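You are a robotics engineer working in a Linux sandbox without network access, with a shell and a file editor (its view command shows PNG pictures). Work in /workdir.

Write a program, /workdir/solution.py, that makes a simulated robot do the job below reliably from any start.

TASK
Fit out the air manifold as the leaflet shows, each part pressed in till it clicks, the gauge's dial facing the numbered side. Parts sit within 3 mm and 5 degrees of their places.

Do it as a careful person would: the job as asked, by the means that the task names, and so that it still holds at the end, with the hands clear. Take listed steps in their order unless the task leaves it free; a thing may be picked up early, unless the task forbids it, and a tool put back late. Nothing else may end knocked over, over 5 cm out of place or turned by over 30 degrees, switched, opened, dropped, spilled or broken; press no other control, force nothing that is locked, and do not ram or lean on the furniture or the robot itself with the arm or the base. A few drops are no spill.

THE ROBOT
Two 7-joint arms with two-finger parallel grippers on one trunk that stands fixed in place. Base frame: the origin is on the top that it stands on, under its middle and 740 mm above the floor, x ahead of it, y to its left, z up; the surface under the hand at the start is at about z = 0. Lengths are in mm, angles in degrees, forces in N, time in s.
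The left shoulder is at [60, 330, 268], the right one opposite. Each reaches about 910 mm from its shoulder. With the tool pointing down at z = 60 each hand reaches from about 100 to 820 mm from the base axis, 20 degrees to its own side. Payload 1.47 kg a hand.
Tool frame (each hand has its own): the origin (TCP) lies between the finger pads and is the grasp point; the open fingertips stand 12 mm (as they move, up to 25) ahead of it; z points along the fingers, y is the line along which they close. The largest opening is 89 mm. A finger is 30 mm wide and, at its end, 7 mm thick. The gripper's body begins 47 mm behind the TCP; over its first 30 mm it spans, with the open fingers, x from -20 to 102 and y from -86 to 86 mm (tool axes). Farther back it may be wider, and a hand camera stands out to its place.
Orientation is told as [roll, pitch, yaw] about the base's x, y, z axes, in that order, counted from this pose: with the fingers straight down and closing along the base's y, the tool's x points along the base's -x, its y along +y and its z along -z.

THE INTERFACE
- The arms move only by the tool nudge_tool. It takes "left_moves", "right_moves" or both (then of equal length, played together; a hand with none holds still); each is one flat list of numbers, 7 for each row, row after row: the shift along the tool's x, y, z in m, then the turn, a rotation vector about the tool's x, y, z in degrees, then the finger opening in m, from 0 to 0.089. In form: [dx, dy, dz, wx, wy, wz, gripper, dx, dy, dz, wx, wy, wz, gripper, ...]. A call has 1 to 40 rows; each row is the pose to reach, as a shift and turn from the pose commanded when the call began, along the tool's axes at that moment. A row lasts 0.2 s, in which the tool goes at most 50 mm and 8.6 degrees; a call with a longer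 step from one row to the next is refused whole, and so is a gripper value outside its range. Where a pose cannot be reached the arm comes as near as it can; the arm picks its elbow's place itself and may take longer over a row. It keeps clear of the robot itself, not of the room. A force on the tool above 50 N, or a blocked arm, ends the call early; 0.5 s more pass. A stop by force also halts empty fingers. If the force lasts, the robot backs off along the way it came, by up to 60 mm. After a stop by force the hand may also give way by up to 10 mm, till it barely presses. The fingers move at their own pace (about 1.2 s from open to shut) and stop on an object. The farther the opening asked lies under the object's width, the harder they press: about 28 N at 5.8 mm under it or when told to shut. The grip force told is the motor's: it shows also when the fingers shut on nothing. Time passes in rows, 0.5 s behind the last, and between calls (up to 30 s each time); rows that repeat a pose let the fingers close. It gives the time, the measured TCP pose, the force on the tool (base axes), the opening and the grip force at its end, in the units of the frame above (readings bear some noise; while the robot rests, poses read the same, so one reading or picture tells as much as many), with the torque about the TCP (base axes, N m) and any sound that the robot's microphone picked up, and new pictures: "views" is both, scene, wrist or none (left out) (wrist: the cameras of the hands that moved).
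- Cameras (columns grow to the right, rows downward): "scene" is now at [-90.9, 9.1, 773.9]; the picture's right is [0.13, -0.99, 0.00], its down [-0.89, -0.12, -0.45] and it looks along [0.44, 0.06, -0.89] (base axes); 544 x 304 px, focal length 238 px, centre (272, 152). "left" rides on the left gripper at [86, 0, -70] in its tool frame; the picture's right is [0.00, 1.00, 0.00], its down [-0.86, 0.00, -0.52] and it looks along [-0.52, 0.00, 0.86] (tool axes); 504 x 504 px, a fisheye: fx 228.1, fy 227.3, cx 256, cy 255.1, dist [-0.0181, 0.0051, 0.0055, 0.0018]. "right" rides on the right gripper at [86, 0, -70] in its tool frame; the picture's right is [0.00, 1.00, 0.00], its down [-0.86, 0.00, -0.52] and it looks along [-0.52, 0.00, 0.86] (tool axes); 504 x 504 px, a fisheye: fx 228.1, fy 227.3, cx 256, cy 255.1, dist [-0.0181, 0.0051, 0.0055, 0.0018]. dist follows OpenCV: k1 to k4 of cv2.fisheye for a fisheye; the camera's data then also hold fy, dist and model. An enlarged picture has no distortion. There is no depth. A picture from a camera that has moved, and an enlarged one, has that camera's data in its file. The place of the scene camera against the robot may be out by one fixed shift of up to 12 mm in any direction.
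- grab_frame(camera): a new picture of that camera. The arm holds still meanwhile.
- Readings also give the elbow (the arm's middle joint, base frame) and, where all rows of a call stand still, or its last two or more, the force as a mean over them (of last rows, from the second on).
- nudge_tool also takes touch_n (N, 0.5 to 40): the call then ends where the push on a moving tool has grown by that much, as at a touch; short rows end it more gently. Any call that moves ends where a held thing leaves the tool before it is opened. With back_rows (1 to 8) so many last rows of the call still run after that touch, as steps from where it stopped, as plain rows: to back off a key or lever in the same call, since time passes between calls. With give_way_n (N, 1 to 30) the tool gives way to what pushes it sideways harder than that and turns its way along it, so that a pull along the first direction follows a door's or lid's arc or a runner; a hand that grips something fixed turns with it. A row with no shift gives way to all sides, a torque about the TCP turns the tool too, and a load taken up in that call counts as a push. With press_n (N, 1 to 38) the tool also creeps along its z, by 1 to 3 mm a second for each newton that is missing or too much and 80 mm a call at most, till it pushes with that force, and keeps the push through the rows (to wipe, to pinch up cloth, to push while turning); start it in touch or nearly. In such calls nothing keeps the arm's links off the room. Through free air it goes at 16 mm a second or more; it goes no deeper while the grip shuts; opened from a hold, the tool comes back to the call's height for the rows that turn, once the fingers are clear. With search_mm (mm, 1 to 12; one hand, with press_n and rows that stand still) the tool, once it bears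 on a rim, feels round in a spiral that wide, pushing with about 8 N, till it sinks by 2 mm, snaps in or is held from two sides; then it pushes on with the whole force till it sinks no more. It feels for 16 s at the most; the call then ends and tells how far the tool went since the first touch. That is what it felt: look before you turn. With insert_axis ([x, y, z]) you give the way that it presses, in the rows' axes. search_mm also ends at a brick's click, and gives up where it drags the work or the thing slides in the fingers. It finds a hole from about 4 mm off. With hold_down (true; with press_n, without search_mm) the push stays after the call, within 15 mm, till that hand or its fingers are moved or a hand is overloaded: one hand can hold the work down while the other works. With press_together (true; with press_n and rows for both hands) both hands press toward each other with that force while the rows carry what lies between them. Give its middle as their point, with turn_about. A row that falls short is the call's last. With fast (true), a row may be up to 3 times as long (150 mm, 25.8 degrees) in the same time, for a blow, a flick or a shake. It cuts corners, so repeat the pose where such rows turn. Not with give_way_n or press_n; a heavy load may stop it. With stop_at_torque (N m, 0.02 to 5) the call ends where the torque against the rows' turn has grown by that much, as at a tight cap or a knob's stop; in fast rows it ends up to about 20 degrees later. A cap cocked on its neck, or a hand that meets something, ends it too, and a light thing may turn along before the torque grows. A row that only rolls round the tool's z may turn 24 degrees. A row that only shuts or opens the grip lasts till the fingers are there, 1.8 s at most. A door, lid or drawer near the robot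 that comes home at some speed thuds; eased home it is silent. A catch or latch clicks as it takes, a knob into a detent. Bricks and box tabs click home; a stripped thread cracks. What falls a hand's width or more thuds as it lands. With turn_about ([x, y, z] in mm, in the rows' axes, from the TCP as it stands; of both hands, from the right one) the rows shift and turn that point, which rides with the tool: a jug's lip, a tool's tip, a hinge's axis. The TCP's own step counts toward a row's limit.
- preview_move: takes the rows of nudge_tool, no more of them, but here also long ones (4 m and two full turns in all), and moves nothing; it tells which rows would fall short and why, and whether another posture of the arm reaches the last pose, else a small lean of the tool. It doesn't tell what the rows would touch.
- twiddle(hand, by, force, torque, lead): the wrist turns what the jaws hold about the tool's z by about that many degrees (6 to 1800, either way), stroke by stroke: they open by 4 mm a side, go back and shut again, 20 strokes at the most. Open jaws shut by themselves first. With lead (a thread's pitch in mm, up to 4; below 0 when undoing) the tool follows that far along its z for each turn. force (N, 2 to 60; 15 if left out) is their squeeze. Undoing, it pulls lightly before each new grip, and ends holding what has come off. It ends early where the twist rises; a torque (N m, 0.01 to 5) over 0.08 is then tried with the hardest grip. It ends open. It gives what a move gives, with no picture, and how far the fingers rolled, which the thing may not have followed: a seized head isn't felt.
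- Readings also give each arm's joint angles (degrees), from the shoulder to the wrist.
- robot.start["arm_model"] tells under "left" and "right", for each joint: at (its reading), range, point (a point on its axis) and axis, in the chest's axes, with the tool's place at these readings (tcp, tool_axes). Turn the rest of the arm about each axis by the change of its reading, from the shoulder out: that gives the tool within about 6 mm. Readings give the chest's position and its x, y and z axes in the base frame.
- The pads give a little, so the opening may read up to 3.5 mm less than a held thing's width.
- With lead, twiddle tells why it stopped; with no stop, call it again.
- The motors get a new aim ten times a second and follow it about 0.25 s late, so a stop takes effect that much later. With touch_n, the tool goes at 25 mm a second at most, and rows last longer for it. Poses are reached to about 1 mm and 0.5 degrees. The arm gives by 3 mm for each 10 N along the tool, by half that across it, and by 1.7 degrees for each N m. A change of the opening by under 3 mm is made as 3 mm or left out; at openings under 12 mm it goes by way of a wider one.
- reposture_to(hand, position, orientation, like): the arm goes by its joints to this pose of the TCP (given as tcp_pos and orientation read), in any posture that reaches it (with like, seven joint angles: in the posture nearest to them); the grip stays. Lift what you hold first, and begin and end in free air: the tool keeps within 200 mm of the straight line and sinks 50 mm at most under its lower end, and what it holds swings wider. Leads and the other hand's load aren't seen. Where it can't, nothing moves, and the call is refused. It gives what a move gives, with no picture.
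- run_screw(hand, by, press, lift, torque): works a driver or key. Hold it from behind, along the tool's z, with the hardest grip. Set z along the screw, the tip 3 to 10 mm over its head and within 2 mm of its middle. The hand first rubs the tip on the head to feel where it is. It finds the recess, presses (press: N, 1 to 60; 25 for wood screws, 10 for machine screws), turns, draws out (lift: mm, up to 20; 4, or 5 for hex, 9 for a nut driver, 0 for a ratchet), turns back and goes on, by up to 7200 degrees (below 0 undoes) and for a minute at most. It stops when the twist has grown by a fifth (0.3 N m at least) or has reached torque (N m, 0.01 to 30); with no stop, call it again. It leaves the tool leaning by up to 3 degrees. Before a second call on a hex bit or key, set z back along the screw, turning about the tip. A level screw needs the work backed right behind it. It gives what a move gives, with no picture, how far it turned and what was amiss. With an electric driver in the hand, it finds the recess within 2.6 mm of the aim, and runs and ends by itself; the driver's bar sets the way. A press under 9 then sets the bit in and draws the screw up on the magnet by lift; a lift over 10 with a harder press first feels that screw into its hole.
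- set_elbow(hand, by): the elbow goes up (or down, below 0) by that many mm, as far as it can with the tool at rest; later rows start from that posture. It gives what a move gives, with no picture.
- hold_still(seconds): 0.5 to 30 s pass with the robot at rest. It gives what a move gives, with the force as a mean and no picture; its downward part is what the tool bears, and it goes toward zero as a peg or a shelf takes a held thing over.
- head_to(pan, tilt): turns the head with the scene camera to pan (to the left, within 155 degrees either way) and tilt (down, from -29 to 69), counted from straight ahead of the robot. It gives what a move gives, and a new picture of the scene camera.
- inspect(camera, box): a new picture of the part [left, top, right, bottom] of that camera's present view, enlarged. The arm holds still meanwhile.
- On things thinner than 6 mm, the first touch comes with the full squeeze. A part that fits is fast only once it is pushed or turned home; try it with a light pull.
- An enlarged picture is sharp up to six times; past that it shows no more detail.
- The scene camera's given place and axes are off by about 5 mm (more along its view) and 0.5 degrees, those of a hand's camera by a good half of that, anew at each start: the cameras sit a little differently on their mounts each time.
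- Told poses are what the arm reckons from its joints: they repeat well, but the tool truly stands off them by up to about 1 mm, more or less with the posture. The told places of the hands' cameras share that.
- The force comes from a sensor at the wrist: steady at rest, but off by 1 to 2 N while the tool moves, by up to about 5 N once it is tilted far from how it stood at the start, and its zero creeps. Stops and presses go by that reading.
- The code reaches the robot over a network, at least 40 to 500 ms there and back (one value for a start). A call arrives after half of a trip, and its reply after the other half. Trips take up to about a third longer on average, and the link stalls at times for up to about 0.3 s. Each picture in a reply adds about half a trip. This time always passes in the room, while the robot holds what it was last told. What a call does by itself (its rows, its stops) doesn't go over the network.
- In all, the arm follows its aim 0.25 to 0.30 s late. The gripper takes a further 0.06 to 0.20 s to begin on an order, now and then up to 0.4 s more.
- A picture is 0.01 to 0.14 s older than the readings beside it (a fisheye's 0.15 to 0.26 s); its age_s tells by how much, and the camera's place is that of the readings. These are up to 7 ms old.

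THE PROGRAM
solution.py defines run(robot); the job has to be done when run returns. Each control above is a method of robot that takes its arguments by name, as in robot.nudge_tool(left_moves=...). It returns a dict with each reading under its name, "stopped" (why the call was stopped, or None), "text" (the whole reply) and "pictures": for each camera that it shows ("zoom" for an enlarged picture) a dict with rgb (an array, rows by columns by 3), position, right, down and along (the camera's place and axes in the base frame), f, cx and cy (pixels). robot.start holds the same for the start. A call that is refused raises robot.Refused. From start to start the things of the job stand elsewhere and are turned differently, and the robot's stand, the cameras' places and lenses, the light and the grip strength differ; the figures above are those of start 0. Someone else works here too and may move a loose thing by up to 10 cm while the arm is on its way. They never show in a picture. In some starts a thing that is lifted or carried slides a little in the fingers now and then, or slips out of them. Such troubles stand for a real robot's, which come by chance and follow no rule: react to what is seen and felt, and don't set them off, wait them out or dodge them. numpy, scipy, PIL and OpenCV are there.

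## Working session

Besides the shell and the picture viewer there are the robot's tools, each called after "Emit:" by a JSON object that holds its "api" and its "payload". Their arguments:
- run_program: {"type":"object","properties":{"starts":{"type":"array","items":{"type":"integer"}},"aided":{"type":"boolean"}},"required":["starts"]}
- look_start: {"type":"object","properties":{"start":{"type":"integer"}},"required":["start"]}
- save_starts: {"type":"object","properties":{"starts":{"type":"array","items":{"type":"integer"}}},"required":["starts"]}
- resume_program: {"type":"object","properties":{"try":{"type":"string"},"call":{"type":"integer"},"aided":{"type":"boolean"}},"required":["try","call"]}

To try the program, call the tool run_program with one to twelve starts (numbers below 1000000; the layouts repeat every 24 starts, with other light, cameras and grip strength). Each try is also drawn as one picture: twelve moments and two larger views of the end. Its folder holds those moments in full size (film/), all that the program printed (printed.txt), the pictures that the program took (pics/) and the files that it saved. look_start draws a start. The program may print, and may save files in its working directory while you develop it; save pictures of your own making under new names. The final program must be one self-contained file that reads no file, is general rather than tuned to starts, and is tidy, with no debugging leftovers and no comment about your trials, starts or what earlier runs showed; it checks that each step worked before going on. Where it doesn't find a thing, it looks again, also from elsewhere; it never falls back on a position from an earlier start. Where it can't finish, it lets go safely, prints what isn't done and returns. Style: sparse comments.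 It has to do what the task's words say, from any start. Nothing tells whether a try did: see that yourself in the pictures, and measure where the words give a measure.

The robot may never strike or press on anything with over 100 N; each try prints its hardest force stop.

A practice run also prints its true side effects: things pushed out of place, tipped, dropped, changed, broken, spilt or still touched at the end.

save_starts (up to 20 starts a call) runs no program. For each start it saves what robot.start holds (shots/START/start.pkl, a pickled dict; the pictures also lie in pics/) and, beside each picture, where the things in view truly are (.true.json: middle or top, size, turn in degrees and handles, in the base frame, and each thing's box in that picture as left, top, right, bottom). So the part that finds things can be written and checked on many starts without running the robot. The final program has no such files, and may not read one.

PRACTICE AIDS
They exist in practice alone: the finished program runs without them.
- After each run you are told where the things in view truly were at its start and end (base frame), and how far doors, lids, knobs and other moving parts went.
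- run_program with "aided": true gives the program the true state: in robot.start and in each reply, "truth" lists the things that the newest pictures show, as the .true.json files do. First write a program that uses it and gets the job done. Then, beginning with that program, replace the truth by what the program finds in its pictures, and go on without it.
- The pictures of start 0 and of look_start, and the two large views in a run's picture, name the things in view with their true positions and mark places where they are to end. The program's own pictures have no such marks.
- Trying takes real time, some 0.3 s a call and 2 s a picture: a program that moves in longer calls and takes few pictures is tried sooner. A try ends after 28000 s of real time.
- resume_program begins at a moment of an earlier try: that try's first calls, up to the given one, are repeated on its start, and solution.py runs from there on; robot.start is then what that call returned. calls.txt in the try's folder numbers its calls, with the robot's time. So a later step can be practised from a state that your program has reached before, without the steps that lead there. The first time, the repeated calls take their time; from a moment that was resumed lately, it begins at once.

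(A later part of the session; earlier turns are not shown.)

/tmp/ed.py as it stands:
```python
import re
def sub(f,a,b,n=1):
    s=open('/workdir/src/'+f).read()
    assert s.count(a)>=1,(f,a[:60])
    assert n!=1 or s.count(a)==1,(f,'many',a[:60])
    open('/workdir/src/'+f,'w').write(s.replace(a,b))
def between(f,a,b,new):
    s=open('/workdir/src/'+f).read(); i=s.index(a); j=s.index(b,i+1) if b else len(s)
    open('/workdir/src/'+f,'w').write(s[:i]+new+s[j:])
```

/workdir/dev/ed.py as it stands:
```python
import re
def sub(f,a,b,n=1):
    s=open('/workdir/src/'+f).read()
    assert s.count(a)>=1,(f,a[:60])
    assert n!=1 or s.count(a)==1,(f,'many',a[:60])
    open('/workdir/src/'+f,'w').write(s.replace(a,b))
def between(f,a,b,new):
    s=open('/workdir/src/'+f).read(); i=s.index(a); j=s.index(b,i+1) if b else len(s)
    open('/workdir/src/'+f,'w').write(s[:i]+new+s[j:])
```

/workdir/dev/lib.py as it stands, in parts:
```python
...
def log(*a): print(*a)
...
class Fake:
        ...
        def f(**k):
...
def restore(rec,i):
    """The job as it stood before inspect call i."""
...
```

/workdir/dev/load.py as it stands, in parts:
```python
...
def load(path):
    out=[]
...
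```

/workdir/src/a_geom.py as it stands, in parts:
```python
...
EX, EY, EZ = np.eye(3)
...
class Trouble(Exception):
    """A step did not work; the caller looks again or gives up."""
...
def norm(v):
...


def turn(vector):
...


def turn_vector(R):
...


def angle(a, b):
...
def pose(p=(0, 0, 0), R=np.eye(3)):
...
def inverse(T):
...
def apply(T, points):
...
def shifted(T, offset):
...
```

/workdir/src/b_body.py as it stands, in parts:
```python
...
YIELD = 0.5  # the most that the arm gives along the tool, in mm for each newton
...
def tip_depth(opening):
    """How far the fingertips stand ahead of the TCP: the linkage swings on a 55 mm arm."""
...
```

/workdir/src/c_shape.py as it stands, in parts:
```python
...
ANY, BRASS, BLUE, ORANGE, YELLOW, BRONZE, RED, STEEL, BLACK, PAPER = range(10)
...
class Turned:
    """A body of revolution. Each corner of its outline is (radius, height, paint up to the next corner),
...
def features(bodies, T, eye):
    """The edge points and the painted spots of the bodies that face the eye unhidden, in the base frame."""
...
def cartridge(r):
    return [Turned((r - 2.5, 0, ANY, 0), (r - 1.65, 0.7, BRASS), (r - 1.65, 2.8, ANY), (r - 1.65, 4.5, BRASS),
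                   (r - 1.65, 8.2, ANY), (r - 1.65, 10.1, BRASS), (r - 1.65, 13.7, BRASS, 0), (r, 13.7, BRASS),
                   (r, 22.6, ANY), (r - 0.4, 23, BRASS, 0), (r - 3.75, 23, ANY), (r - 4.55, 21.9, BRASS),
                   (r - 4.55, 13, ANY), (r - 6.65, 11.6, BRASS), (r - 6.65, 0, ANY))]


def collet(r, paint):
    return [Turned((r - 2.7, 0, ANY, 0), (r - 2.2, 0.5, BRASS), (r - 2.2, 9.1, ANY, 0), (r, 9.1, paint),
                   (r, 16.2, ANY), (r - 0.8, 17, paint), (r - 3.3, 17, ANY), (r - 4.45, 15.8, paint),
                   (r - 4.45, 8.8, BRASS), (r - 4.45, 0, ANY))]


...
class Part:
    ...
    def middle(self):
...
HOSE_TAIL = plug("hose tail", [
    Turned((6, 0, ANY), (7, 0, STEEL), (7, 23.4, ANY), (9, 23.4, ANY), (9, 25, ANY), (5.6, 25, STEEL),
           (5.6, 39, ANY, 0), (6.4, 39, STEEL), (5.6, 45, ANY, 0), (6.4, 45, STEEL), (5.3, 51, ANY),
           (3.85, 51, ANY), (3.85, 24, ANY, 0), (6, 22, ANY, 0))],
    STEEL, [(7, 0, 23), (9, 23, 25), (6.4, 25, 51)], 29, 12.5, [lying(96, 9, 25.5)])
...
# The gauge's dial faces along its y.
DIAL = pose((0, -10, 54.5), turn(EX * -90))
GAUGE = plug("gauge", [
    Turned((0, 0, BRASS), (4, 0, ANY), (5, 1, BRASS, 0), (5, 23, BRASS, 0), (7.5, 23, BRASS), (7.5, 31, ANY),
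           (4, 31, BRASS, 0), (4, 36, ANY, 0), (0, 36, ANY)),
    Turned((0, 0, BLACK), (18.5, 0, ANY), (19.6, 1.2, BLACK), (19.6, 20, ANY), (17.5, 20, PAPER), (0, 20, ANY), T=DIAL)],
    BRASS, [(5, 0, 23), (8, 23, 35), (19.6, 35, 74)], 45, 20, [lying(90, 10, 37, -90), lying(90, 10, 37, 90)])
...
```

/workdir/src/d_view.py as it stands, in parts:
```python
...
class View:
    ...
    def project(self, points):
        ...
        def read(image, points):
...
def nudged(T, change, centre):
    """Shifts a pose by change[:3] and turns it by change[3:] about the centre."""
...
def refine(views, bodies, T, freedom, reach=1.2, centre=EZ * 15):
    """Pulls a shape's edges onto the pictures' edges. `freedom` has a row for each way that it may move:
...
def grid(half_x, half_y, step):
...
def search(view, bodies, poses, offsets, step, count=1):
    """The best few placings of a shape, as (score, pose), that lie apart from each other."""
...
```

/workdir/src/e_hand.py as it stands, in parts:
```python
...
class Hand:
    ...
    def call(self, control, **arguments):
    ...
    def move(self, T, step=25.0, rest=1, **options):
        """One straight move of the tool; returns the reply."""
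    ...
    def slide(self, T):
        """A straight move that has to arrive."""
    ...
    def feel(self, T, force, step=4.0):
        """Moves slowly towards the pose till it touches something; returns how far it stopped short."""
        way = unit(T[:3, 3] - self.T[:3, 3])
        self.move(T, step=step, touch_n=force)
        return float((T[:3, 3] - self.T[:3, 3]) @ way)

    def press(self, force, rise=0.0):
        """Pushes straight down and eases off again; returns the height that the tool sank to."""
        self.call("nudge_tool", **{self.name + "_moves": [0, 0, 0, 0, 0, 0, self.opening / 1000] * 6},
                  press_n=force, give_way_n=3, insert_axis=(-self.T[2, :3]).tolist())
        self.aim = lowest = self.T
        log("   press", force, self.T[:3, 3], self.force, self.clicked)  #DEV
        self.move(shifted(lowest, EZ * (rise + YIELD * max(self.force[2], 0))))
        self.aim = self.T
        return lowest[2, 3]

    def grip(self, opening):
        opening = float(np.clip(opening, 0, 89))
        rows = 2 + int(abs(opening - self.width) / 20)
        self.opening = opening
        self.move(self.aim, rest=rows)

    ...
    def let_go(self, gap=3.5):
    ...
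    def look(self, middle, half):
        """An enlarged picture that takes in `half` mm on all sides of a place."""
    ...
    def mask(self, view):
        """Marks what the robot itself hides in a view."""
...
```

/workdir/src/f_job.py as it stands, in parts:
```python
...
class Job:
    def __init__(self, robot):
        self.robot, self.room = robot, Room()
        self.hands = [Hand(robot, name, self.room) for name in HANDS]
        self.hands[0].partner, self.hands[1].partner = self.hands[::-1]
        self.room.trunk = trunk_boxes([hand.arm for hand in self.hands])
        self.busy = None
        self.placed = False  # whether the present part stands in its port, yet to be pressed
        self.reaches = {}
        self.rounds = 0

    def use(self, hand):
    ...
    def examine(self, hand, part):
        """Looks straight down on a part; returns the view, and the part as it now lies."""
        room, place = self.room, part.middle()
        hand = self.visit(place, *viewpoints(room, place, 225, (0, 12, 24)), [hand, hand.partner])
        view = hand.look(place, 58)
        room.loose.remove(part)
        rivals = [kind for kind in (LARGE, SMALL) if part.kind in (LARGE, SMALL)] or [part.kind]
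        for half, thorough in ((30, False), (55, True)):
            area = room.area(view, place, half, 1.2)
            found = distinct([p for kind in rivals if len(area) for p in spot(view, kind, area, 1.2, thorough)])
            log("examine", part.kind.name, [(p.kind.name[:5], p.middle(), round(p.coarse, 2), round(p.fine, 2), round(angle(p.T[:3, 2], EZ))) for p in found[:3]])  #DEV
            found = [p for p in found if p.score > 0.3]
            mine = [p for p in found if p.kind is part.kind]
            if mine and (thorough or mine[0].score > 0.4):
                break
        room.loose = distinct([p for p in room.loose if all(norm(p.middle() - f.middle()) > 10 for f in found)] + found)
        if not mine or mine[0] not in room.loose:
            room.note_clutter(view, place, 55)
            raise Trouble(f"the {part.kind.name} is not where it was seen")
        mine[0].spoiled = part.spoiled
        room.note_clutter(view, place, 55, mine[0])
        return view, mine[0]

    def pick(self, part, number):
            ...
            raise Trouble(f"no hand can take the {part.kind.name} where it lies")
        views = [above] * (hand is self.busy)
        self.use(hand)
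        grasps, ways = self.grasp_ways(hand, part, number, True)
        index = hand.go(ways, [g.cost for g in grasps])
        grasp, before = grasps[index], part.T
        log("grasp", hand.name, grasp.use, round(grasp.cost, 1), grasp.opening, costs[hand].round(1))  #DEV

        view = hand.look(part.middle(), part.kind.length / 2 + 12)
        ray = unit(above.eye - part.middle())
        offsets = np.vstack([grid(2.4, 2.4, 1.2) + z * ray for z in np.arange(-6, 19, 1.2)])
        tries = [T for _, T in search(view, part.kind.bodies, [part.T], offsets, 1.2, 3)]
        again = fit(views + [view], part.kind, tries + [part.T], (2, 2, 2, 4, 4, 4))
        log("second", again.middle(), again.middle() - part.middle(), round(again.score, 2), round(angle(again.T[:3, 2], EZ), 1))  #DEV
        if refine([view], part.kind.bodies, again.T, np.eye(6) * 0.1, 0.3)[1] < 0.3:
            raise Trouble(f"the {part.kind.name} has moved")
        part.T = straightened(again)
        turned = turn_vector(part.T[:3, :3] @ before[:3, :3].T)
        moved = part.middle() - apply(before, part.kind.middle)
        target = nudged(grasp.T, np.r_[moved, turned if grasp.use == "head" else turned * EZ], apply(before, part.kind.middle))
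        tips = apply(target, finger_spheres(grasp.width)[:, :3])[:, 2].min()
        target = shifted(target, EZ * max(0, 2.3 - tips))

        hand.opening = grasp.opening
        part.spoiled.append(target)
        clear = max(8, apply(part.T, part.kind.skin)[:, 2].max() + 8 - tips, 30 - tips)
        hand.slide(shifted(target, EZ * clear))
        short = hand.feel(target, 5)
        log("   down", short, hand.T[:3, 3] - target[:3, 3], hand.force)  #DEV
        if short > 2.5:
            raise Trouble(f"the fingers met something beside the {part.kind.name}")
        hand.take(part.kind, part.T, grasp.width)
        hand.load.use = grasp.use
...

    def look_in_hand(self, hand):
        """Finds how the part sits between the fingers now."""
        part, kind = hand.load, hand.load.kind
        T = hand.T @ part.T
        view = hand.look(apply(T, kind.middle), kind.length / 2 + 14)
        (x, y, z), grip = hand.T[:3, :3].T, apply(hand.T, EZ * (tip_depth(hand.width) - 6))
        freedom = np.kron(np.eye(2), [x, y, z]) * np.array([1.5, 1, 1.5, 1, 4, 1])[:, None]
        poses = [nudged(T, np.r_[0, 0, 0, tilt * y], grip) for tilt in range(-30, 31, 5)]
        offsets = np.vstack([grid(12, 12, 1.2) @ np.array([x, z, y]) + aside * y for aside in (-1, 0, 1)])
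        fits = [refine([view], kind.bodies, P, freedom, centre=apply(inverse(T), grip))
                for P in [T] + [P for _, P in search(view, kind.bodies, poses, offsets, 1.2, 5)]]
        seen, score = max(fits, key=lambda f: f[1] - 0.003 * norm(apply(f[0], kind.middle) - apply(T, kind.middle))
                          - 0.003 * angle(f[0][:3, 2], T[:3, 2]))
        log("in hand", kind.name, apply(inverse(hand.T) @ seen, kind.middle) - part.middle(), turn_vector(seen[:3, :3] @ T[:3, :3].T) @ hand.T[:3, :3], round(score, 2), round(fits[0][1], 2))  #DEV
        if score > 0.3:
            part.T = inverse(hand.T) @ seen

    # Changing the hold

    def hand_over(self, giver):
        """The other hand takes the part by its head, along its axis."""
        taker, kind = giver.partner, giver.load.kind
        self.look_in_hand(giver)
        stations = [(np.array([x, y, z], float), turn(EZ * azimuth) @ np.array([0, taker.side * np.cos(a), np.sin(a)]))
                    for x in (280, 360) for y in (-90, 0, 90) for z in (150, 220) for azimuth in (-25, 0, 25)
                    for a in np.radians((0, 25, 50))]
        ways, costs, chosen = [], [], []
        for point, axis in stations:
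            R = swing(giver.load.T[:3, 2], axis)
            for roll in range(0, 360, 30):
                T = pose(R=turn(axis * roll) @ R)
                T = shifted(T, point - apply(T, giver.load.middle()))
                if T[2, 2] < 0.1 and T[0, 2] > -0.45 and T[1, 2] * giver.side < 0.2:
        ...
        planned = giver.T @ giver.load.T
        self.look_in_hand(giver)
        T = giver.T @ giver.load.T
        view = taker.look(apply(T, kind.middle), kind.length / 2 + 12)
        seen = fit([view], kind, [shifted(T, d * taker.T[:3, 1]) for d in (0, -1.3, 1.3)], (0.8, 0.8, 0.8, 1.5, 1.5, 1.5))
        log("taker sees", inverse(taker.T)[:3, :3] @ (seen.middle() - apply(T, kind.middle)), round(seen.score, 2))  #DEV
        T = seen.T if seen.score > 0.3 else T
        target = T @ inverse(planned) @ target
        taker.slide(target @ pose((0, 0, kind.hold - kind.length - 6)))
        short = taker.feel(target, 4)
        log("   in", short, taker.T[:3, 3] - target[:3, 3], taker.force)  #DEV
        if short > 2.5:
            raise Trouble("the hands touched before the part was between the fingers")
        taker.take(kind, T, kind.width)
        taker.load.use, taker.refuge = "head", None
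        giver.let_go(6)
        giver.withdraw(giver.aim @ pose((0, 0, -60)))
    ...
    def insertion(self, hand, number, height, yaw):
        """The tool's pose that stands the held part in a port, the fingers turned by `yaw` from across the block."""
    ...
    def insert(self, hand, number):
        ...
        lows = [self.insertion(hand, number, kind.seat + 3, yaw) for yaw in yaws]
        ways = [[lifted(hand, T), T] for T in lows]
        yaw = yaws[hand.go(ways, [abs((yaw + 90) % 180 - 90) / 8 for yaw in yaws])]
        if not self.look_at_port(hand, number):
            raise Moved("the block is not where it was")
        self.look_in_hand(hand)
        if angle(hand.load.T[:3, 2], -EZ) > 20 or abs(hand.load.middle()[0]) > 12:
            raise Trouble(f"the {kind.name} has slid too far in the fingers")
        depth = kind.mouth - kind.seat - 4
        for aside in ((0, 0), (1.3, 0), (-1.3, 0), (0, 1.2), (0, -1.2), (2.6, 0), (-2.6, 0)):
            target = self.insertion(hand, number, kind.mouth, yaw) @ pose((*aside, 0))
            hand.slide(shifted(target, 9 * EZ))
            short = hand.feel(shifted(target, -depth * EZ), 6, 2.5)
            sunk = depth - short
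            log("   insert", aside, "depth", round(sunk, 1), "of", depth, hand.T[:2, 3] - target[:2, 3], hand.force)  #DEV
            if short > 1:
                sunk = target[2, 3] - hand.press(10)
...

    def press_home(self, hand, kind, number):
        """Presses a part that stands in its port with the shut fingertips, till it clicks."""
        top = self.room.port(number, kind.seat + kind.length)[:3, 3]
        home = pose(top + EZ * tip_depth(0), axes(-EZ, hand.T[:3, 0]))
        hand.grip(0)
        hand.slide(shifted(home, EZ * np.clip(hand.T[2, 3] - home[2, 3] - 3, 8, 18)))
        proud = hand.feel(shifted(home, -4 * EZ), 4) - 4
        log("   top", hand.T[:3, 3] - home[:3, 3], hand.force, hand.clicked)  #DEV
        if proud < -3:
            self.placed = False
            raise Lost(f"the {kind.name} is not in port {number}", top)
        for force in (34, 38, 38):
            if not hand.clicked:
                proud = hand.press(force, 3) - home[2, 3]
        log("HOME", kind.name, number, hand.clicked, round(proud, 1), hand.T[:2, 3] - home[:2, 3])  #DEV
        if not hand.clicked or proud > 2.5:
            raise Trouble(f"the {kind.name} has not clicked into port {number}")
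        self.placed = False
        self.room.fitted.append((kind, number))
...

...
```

View /tmp/a.png

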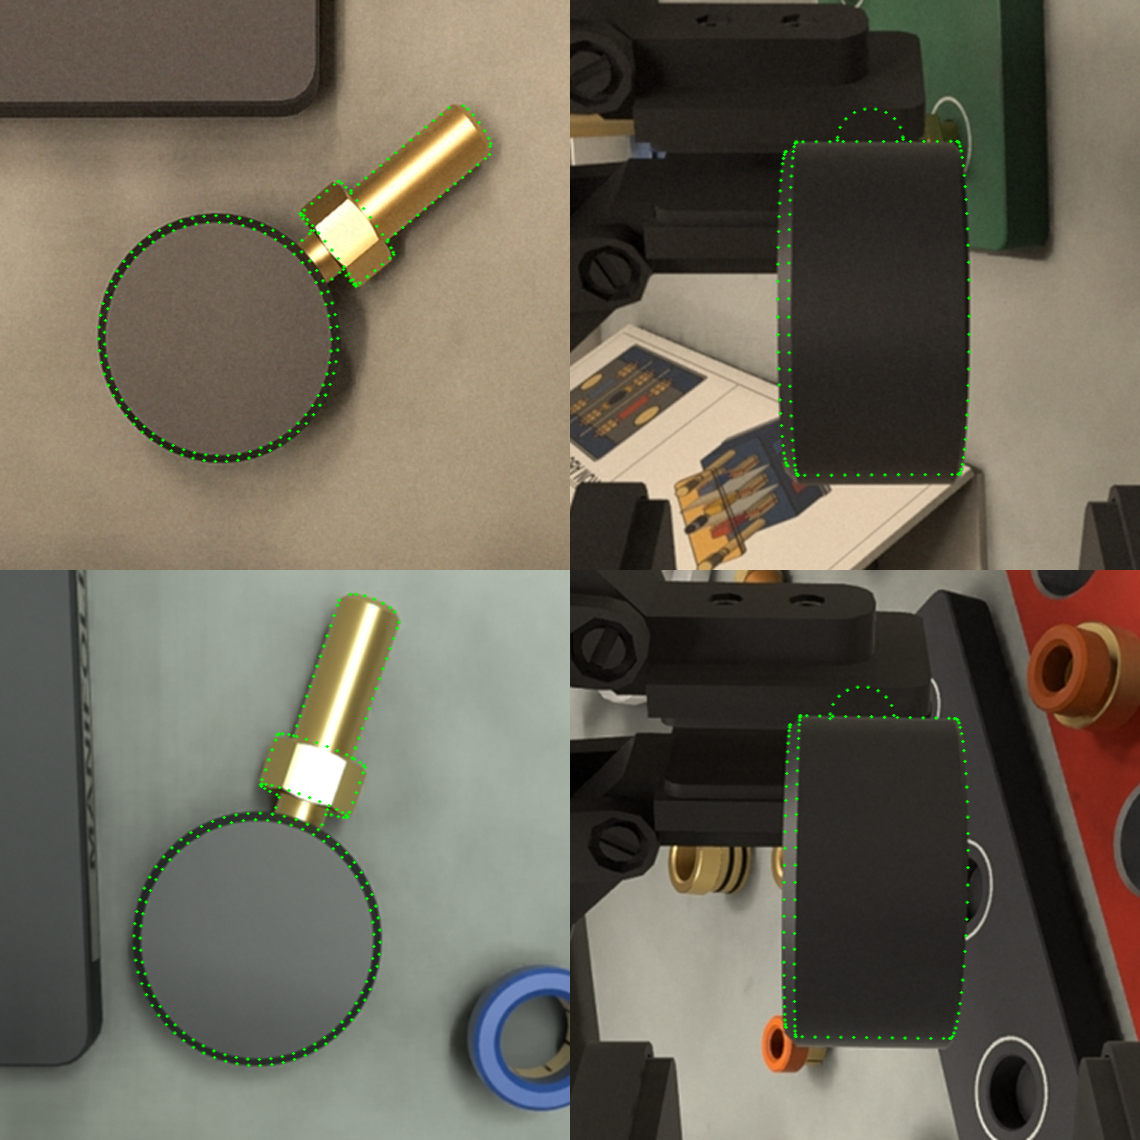

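```bash
cd /workdir && cat > /tmp/t.py <<'E'
exec(open('/workdir/dev/lib.py').read())
def model(R=19.6,t=20,H=54.5,b=1.15,off=-10):
    return [GAUGE.bodies[0],Turned((0,0,BLACK),(R-b,0,ANY),(R,b,BLACK),(R,t,ANY),(17.5,t,PAPER),(0,t,ANY),T=pose((0,off,H),turn(EX*-90)))]
V=[]
for run,lo in (('019_start0',248),('019_start8',236)):
    rec=load('runs/'+run); I=[i for i in range(lo,min(len(rec),280)) if rec[i][0]=='inspect']
    for j in (0,4,6):
        job,hand,v=restore(rec,I[j])
        if j==0: T=max((p for p in job.room.loose if p.kind is GAUGE),key=lambda p:p.score).T
        elif j==4: T=hand.partner.T@hand.partner.load.T
        else: T=hand.T@hand.load.T
        V.append((v,T,j,hand.T))
def ev(**k):
    B=model(**k); out=[]
    for v,T,j,H in V:
        offs=np.vstack([grid(4,4,1)+z*EZ for z in range(-5,6)])
        P,q=max((refine([v],B,P,np.diag([3,3,3,2,2,2.]),centre=GAUGE.middle) for _,P in search(v,B,[T],offs,1.0,3)),key=lambda f:f[1])
        out.append((q,(inverse(H)@P)[:3,3] if j==6 else apply(P,EZ*54.5)[2:] if j==0 else None,(turn_vector(P[:3,:3]@T[:3,:3].T)@H[:3,:3])[1]))
    print(k,np.array([o[0] for o in out]),round(np.mean([o[0] for o in out]),3),out[0][1],out[3][1],out[2][1],round(out[2][2],1),out[5][1],round(out[5][2],1))
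ev(); ev(R=19.7,t=19.6); ev(R=19.7,t=19.3); ev(R=19.5,t=19.3); ev(R=19.5,t=19);ev(R=19.5,t=19.3,b=1.5); ev(R=19.5,t=19.3,H=54); ev(R=19.5,t=19.3,H=55)
E
python3 /tmp/t.py
```

```text
{} [0.7  0.6  0.65 0.75 0.55 0.69] 0.656 [10.35] [12.43] [-1.42 -0.52 75.49] -0.5 [-2.4  -1.01 73.71] -0.5
{'R': 19.7, 't': 19.6} [0.69 0.62 0.7  0.76 0.58 0.66] 0.668 [9.95] [11.38] [-1.15 -0.52 74.8 ] -1.4 [-1.1  -1.04 71.36] -0.6
{'R': 19.7, 't': 19.3} [0.69 0.63 0.69 0.76 0.61 0.75] 0.687 [9.94] [11.38] [-1.12 -0.52 74.82] -1.4 [-0.81 -1.05 70.82] -0.8
{'R': 19.5, 't': 19.3} [0.58 0.61 0.69 0.75 0.58 0.7 ] 0.651 [10.46] [13.46] [-0.63 -0.54 73.86] -1.8 [-0.43 -1.06 70.13] -1.1
{'R': 19.5, 't': 19} [0.56 0.64 0.71 0.75 0.59 0.65] 0.65 [7.57] [13.46] [-0.7  -0.51 73.98] -1.8 [-2.21 -1.02 73.36] -0.7
{'R': 19.5, 't': 19.3, 'b': 1.5} [0.58 0.76 0.72 0.7  0.72 0.75] 0.706 [7.91] [15.45] [-0.6  -0.49 73.85] -1.8 [-0.13 -1.03 69.57] -1.3
{'R': 19.5, 't': 19.3, 'H': 54} [0.73 0.62 0.69 0.77 0.6  0.7 ] 0.684 [11.69] [13.56] [-0.26 -0.55 73.33] -1.5 [-0.28 -1.05 69.84] -0.7
{'R': 19.5, 't': 19.3, 'H': 55} [0.59 0.61 0.66 0.74 0.59 0.69] 0.647 [6.38] [13.55] [-0.19 -0.58 74.35] -1.4 [-0.75 -1.06 70.67] -1.3
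```

```bash
cd /workdir && sed -i '$d' /tmp/t.py && cat >> /tmp/t.py <<'E'
for k in (dict(R=19.5,t=19.3,b=1.5,H=54),dict(R=19.6,t=19.3,b=1.5,H=54),dict(R=19.6,t=19.3,b=1.3,H=54.2),dict(R=19.7,t=19.3,b=1.4,H=54.3),dict(R=19.6,t=19.5,b=1.5,H=54.2),dict(R=19.5,t=19.2,b=1.3,H=54),dict(R=19.7,t=19.5,b=1.5,H=54.3)): ev(**k)
E
python3 /tmp/t.py
```

```text
{'R': 19.5, 't': 19.3, 'b': 1.5, 'H': 54} [0.77 0.77 0.72 0.75 0.72 0.76] 0.749 [14.26] [15.52] [-0.32 -0.49 73.36] -1.5 [ 0.14 -1.03 69.07] -1.0
{'R': 19.6, 't': 19.3, 'b': 1.5, 'H': 54} [0.79 0.74 0.73 0.76 0.68 0.75] 0.744 [13.21] [14.45] [-0.48 -0.48 73.66] -1.4 [-0.02 -1.02 69.39] -0.8
{'R': 19.6, 't': 19.3, 'b': 1.3, 'H': 54.2} [0.77 0.73 0.7  0.8  0.67 0.73] 0.732 [11.97] [13.31] [-0.74 -0.5  74.09] -1.4 [-0.32 -1.04 69.93] -0.8
{'R': 19.7, 't': 19.3, 'b': 1.4, 'H': 54.3} [0.8  0.69 0.73 0.79 0.65 0.75] 0.737 [11.56] [12.81] [-0.87 -0.49 74.36] -1.4 [-0.41 -1.03 70.09] -0.8
{'R': 19.6, 't': 19.5, 'b': 1.5, 'H': 54.2} [0.77 0.79 0.71 0.75 0.74 0.76] 0.752 [13.37] [14.48] [-0.64 -0.49 74.02] -1.4 [-0.32 -1.02 69.95] -0.8
{'R': 19.5, 't': 19.2, 'b': 1.3, 'H': 54} [0.79 0.72 0.68 0.81 0.68 0.74] 0.739 [13.02] [14.44] [-0.41 -0.49 73.49] -1.5 [ 0.04 -1.04 69.26] -0.9
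{'R': 19.7, 't': 19.5, 'b': 1.5, 'H': 54.3} [0.76 0.79 0.73 0.75 0.73 0.76] 0.754 [12.1] [13.34] [-0.91 -0.48 74.5 ] -1.3 [-0.48 -1.02 70.23] -0.8
```

```bash
cd /workdir && cat > /tmp/t.py <<'E'
exec(open('/workdir/dev/ed.py').read())
sub('c_shape.py','DIAL = pose((0, -10, 54.5), turn(EX * -90))','DIAL = pose((0, -10, 54.3), turn(EX * -90))')
sub('c_shape.py','''    Turned((0, 0, BLACK), (18.5, 0, ANY), (19.6, 1.2, BLACK), (19.6, 20, ANY), (17.5, 20, PAPER), (0, 20, ANY), T=DIAL)],''',
'''    Turned((0, 0, BLACK), (18.2, 0, ANY), (19.7, 1.5, BLACK), (19.7, 19.5, ANY), (17.5, 19.5, PAPER), (0, 19.5, ANY),
           T=DIAL)],''')
sub('c_shape.py','''Turned((r - 2.7, 0, ANY, 0), (r - 2.2, 0.5, BRASS), (r - 2.2, 9.1, ANY, 0), (r, 9.1, paint),''','''Turned((r - 3.2, 0, ANY, 0), (r - 2.3, 1.3, BRASS), (r - 2.3, 9.2, ANY, 0), (r, 9.2, paint),''')
sub('c_shape.py','(r - 4.45, 8.8, BRASS)','(r - 4.45, 9, BRASS)')
sub('c_shape.py','(r - 1.65, 4.5, BRASS),','(r - 1.65, 4.7, BRASS),')
sub('c_shape.py','(r - 1.65, 10.1, BRASS), (r - 1.65, 13.7, BRASS, 0), (r, 13.7, BRASS),','(r - 1.65, 10.2, BRASS), (r - 1.65, 13.7, BRASS, 0), (r, 13.7, BRASS),')
sub('e_hand.py','''        self.move(T, step=step, touch_n=force)
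        return float''','''        self.move(T, step=step, touch_n=force)
        self.aim = self.T
        return float''')
between('e_hand.py','    def press(self','    def grip(self','''    def press(self, force, sideways):
        """Pushes straight down, giving way to so many newtons sideways, and eases off again.
        Returns the height that the tool sank to."""
        self.call("nudge_tool", **{self.name + "_moves": [0, 0, 0, 0, 0, 0, self.opening / 1000] * 6},
                  press_n=force, give_way_n=sideways, insert_axis=(-self.T[2, :3]).tolist())
        self.aim = lowest = self.T
        log("   press", force, self.T[:3, 3], self.force, self.clicked)  #DEV
        self.move(shifted(lowest, EZ * YIELD * max(self.force[2], 0)), step=4.0, give_way_n=2)
        log("    eased", self.T[:3, 3] - lowest[:3, 3], self.force)  #DEV
        self.aim = self.T
        return lowest[2, 3]

''')
between('f_job.py','    def look_in_hand(self','    # Changing the hold','''    def look_in_hand(self, hand, viewer=None):
        """Finds how the part sits between the fingers now; returns its pose as the viewing hand sees it."""
        part, kind = hand.load, hand.load.kind
        T = hand.T @ part.T
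        view = (viewer or hand).look(apply(T, kind.middle), kind.length / 2 + 14)
        (x, y, z), grip = hand.T[:3, :3].T, apply(hand.T, EZ * (tip_depth(hand.width) - 6))
        freedom = np.kron(np.eye(2), [x, y, z]) * np.array([1.5, 1, 1.5, 0.3, 0.3, 1])[:, None]
        loose = freedom * np.array([1, 1, 1, 3, 12, 1])[:, None]
        poses = [nudged(T, np.r_[0, 0, 0, tilt * y], grip) for tilt in range(-32, 33, 4)]
        offsets = np.vstack([grid(12, 12, 1.2) @ np.array([x, z, y]) + aside * y for aside in (-1.2, 0, 1.2)])
        tries = [(P, freedom) for _, P in search(view, kind.bodies, [T], offsets, 1.2, 3)] + [(T, freedom)]
        tries += [(P, loose) for _, P in search(view, kind.bodies, poses, offsets, 1.2, 5)]
        fits = [refine([view], kind.bodies, P, ways, centre=apply(inverse(T), grip)) for P, ways in tries]
        shown = [len(features(kind.bodies, P, view.eye).edges) for P, _ in fits]
        merits = [(score - 0.2) * count / max(shown) - 0.003 * norm(apply(P, kind.middle) - apply(T, kind.middle))
                  - min(0.012 * angle(P[:3, 2], T[:3, 2]), 0.05) for (P, score), count in zip(fits, shown)]
        seen, score = fits[int(np.argmax(merits))]
        log("in hand" if viewer is None else "taker", kind.name, apply(inverse(hand.T) @ seen, kind.middle) - part.middle(), turn_vector(seen[:3, :3] @ T[:3, :3].T) @ hand.T[:3, :3], round(score, 2), np.round(np.array(merits) * 100).astype(int))  #DEV
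        if score > 0.36:
            part.T = inverse(hand.T) @ seen
        return hand.T @ part.T

''')
between('f_job.py','''        self.look_in_hand(giver)
        T = giver.T @ giver.load.T
        view = taker''','''        taker.slide(target @ pose((0, 0, kind.hold''','''        T = self.look_in_hand(giver, taker)
        target = T @ inverse(planned) @ target
''')
sub('f_job.py','''        view = hand.look(part.middle(), part.kind.length / 2 + 12)
''','''        hand.grip(grasp.opening)
        view = hand.mask(hand.look(part.middle(), part.kind.length / 2 + 12))
''')
sub('f_job.py','''        hand.opening = grasp.opening
''','')
between('f_job.py','        depth = kind.mouth - kind.seat - 4','    def press_home(','''        depth = kind.mouth - kind.seat - 2.5
        for aside in ((0, 0), (1.2, 0), (-1.2, 0), (0, 1.2), (0, -1.2), (2.6, 0), (-2.6, 0)):
            target = self.insertion(hand, number, kind.mouth, yaw) @ pose((*aside, 0))
            hand.slide(shifted(target, 11 * EZ))
            for height in (6, 2):
                hand.feel(shifted(target, height * EZ), 6, 2)
            off = hand.T[:2, 3] - target[:2, 3]  #DEV
            sunk = depth - hand.feel(shifted(target, -depth * EZ), 6, 2)
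            log("   insert", aside, "depth", round(sunk, 1), "of", depth, off, hand.T[:2, 3] - target[:2, 3], hand.force)  #DEV
            if sunk < depth - 1.5:
                sunk = target[2, 3] - hand.press(13, 1.5)
            if sunk > depth - 1.5:
                if kind is GAUGE:
                    hand.press(32, 3)
                self.placed = True
                hand.let_go(3)
                return hand.slide(shifted(hand.T, EZ * (kind.length - kind.hold + 10)))
            hand.move(shifted(hand.T, (sunk + 8) * EZ))
            hand.aim = hand.T
        raise Trouble(f"the {kind.name} does not go into port {number}")

''')
sub('f_job.py','hand.press(force, 3) - home','hand.press(force, 3) - home')
sub('f_job.py','''        self.placed = False
        self.room.fitted.append((kind, number))
        hand.withdraw''','''        self.placed = False
        self.room.fitted.append((kind, number))
        hand.move(shifted(hand.T, 10 * EZ))
        hand.withdraw''')
sub('f_job.py','''            found = [p for p in found if p.score > 0.3]
''','''            found = [p for p in found if p.score > (0.31 if p.kind is HOSE_TAIL else 0.37)]
''')
E
python3 /tmp/t.py; python3 dev/tune2.py 019_start0 019_start8 018_start0 | grep -A1 collet; cat > dev/inhand.py <<'E'
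exec(open('/workdir/dev/lib.py').read())
np.set_printoptions(precision=1)
for run in sys.argv[1:]:
    rec=load('runs/'+run)
    for i in range(len(rec)):
        if rec[i][0]=='inspect' and rec[i][3] and rec[i][3]['middle'] and any(h['load'] for h in rec[i][3]['hands'].values()):
            job,hand,v=restore(rec,i); holder=hand if hand.load else hand.partner
            if norm(v.project(apply(holder.T,holder.load.middle()))-252)>25: continue
            print(i,end=' '); job.look_in_hand(holder,None if holder is hand else hand)
E
python3 dev/inhand.py 019_start0 019_start8
```

```text
blue collet [0.81 0.77 0.83] tilt [-0.2 -0.2 -0.1] off [ 1.02  0.25 -1.14]
    (7.3,0.0)>(7.34,0.04) m0.53; (8.55,0.0)>(8.58,-0.02) m0.93; (9.45,1.3)>(9.29,0.96) m0.92; (7.3,9.0)>(7.34,9.05) m0.95; (11.75,9.2)>(11.67,9.29) m0.89; (7.3,15.8)>(7.35,15.76) m0.93; (11.75,16.2)>(11.74,16.16) m0.87; (8.45,17.0)>(8.49,17.03) m0.89; (10.95,17.0)>(10.96,16.99) m0.92
--
orange collet [0.79 0.8 ] tilt [-0.3 -0.7] off [ 0.94  0.43 -0.23]
    (6.37,0.0)>(6.40,0.00) m0.94; (7.27,1.3)>(7.18,1.13) m0.90; (5.12,9.0)>(5.15,9.07) m0.95; (9.57,9.2)>(9.46,9.22) m0.88; (5.12,15.8)>(5.13,15.76) m0.95; (9.57,16.2)>(9.56,16.17) m0.87; (6.27,17.0)>(6.30,17.02) m0.91; (8.77,17.0)>(8.79,16.98) m0.95
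77 in hand large cartridge [-0.4  0.8  0.4] [-0.1 -0.1  0.2] 0.79 [58 28 57 58 58 35 57 58 57]
97 in hand large cartridge [ 0.6  0.5 -1.1] [-0. -0.  0.] 0.8 [59 58 59 59 58 13 59 16 21]
122 in hand blue collet [ 0.8  0.4 -0.8] [ 0.1 -0.1 -0. ] 0.82 [61 60 60 61 16 16 11 10  8]
144 in hand hose tail [ 0.2 -0.7 -0.4] [-0.1  0.9 -0.8] 0.59 [35 33 34 37 37 19 36 33 17]
161 in hand hose tail [-0.  -0.1  0.5] [-0.   0.3 -0.1] 0.62 [21 41 21 41 28 16 30  1 39]
168 in hand hose tail [ 0.9  0.2 -0.8] [ 0.  -0.   0.2] 0.61 [28 26 38 38 30 29 25 39 34]
169 taker hose tail [-1.9 -0.2  2.2] [-0.  -0.  -0.7] 0.59 [37 37 36 12 36 37 35 16 14]
266 taker gauge [-3.5  2.1 -0.5] [-0.6  0.5 -0.6] 0.78 [24 32 19 24 24 32 19 20 16]
277 in hand gauge [ 0.5 -0.4  4.2] [ 0.1 -0.1  0.1] 0.69 [47 38 47 27 31 33 33  9 16]
137 in hand hose tail [ 1.4  0.1 -0.4] [0.  0.  0.2] 0.53 [10  7  7 31 -3 -1  2  3 -2]
143 in hand hose tail [-0.   0.2  0.4] [ 0.  -0.1 -0. ] 0.59 [32 25 32 38 36 19 37 28 38]
144 taker hose tail [-3.3  1.3  0.7] [0.  0.2 0.8] 0.55 [30 29 33 28 30 30 33 20 17]
207 in hand orange collet [ 0.7  0.5 -0.2] [-0.1 -0.4 -0. ] 0.82 [17 55 17 62  2 11  7 14  8]
252 taker gauge [-2.3  1.7  0.3] [ 0.9  0.1 -0.2] 0.65 [ 23  21   4  20 -11  -5 -11 -11 -11]
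```

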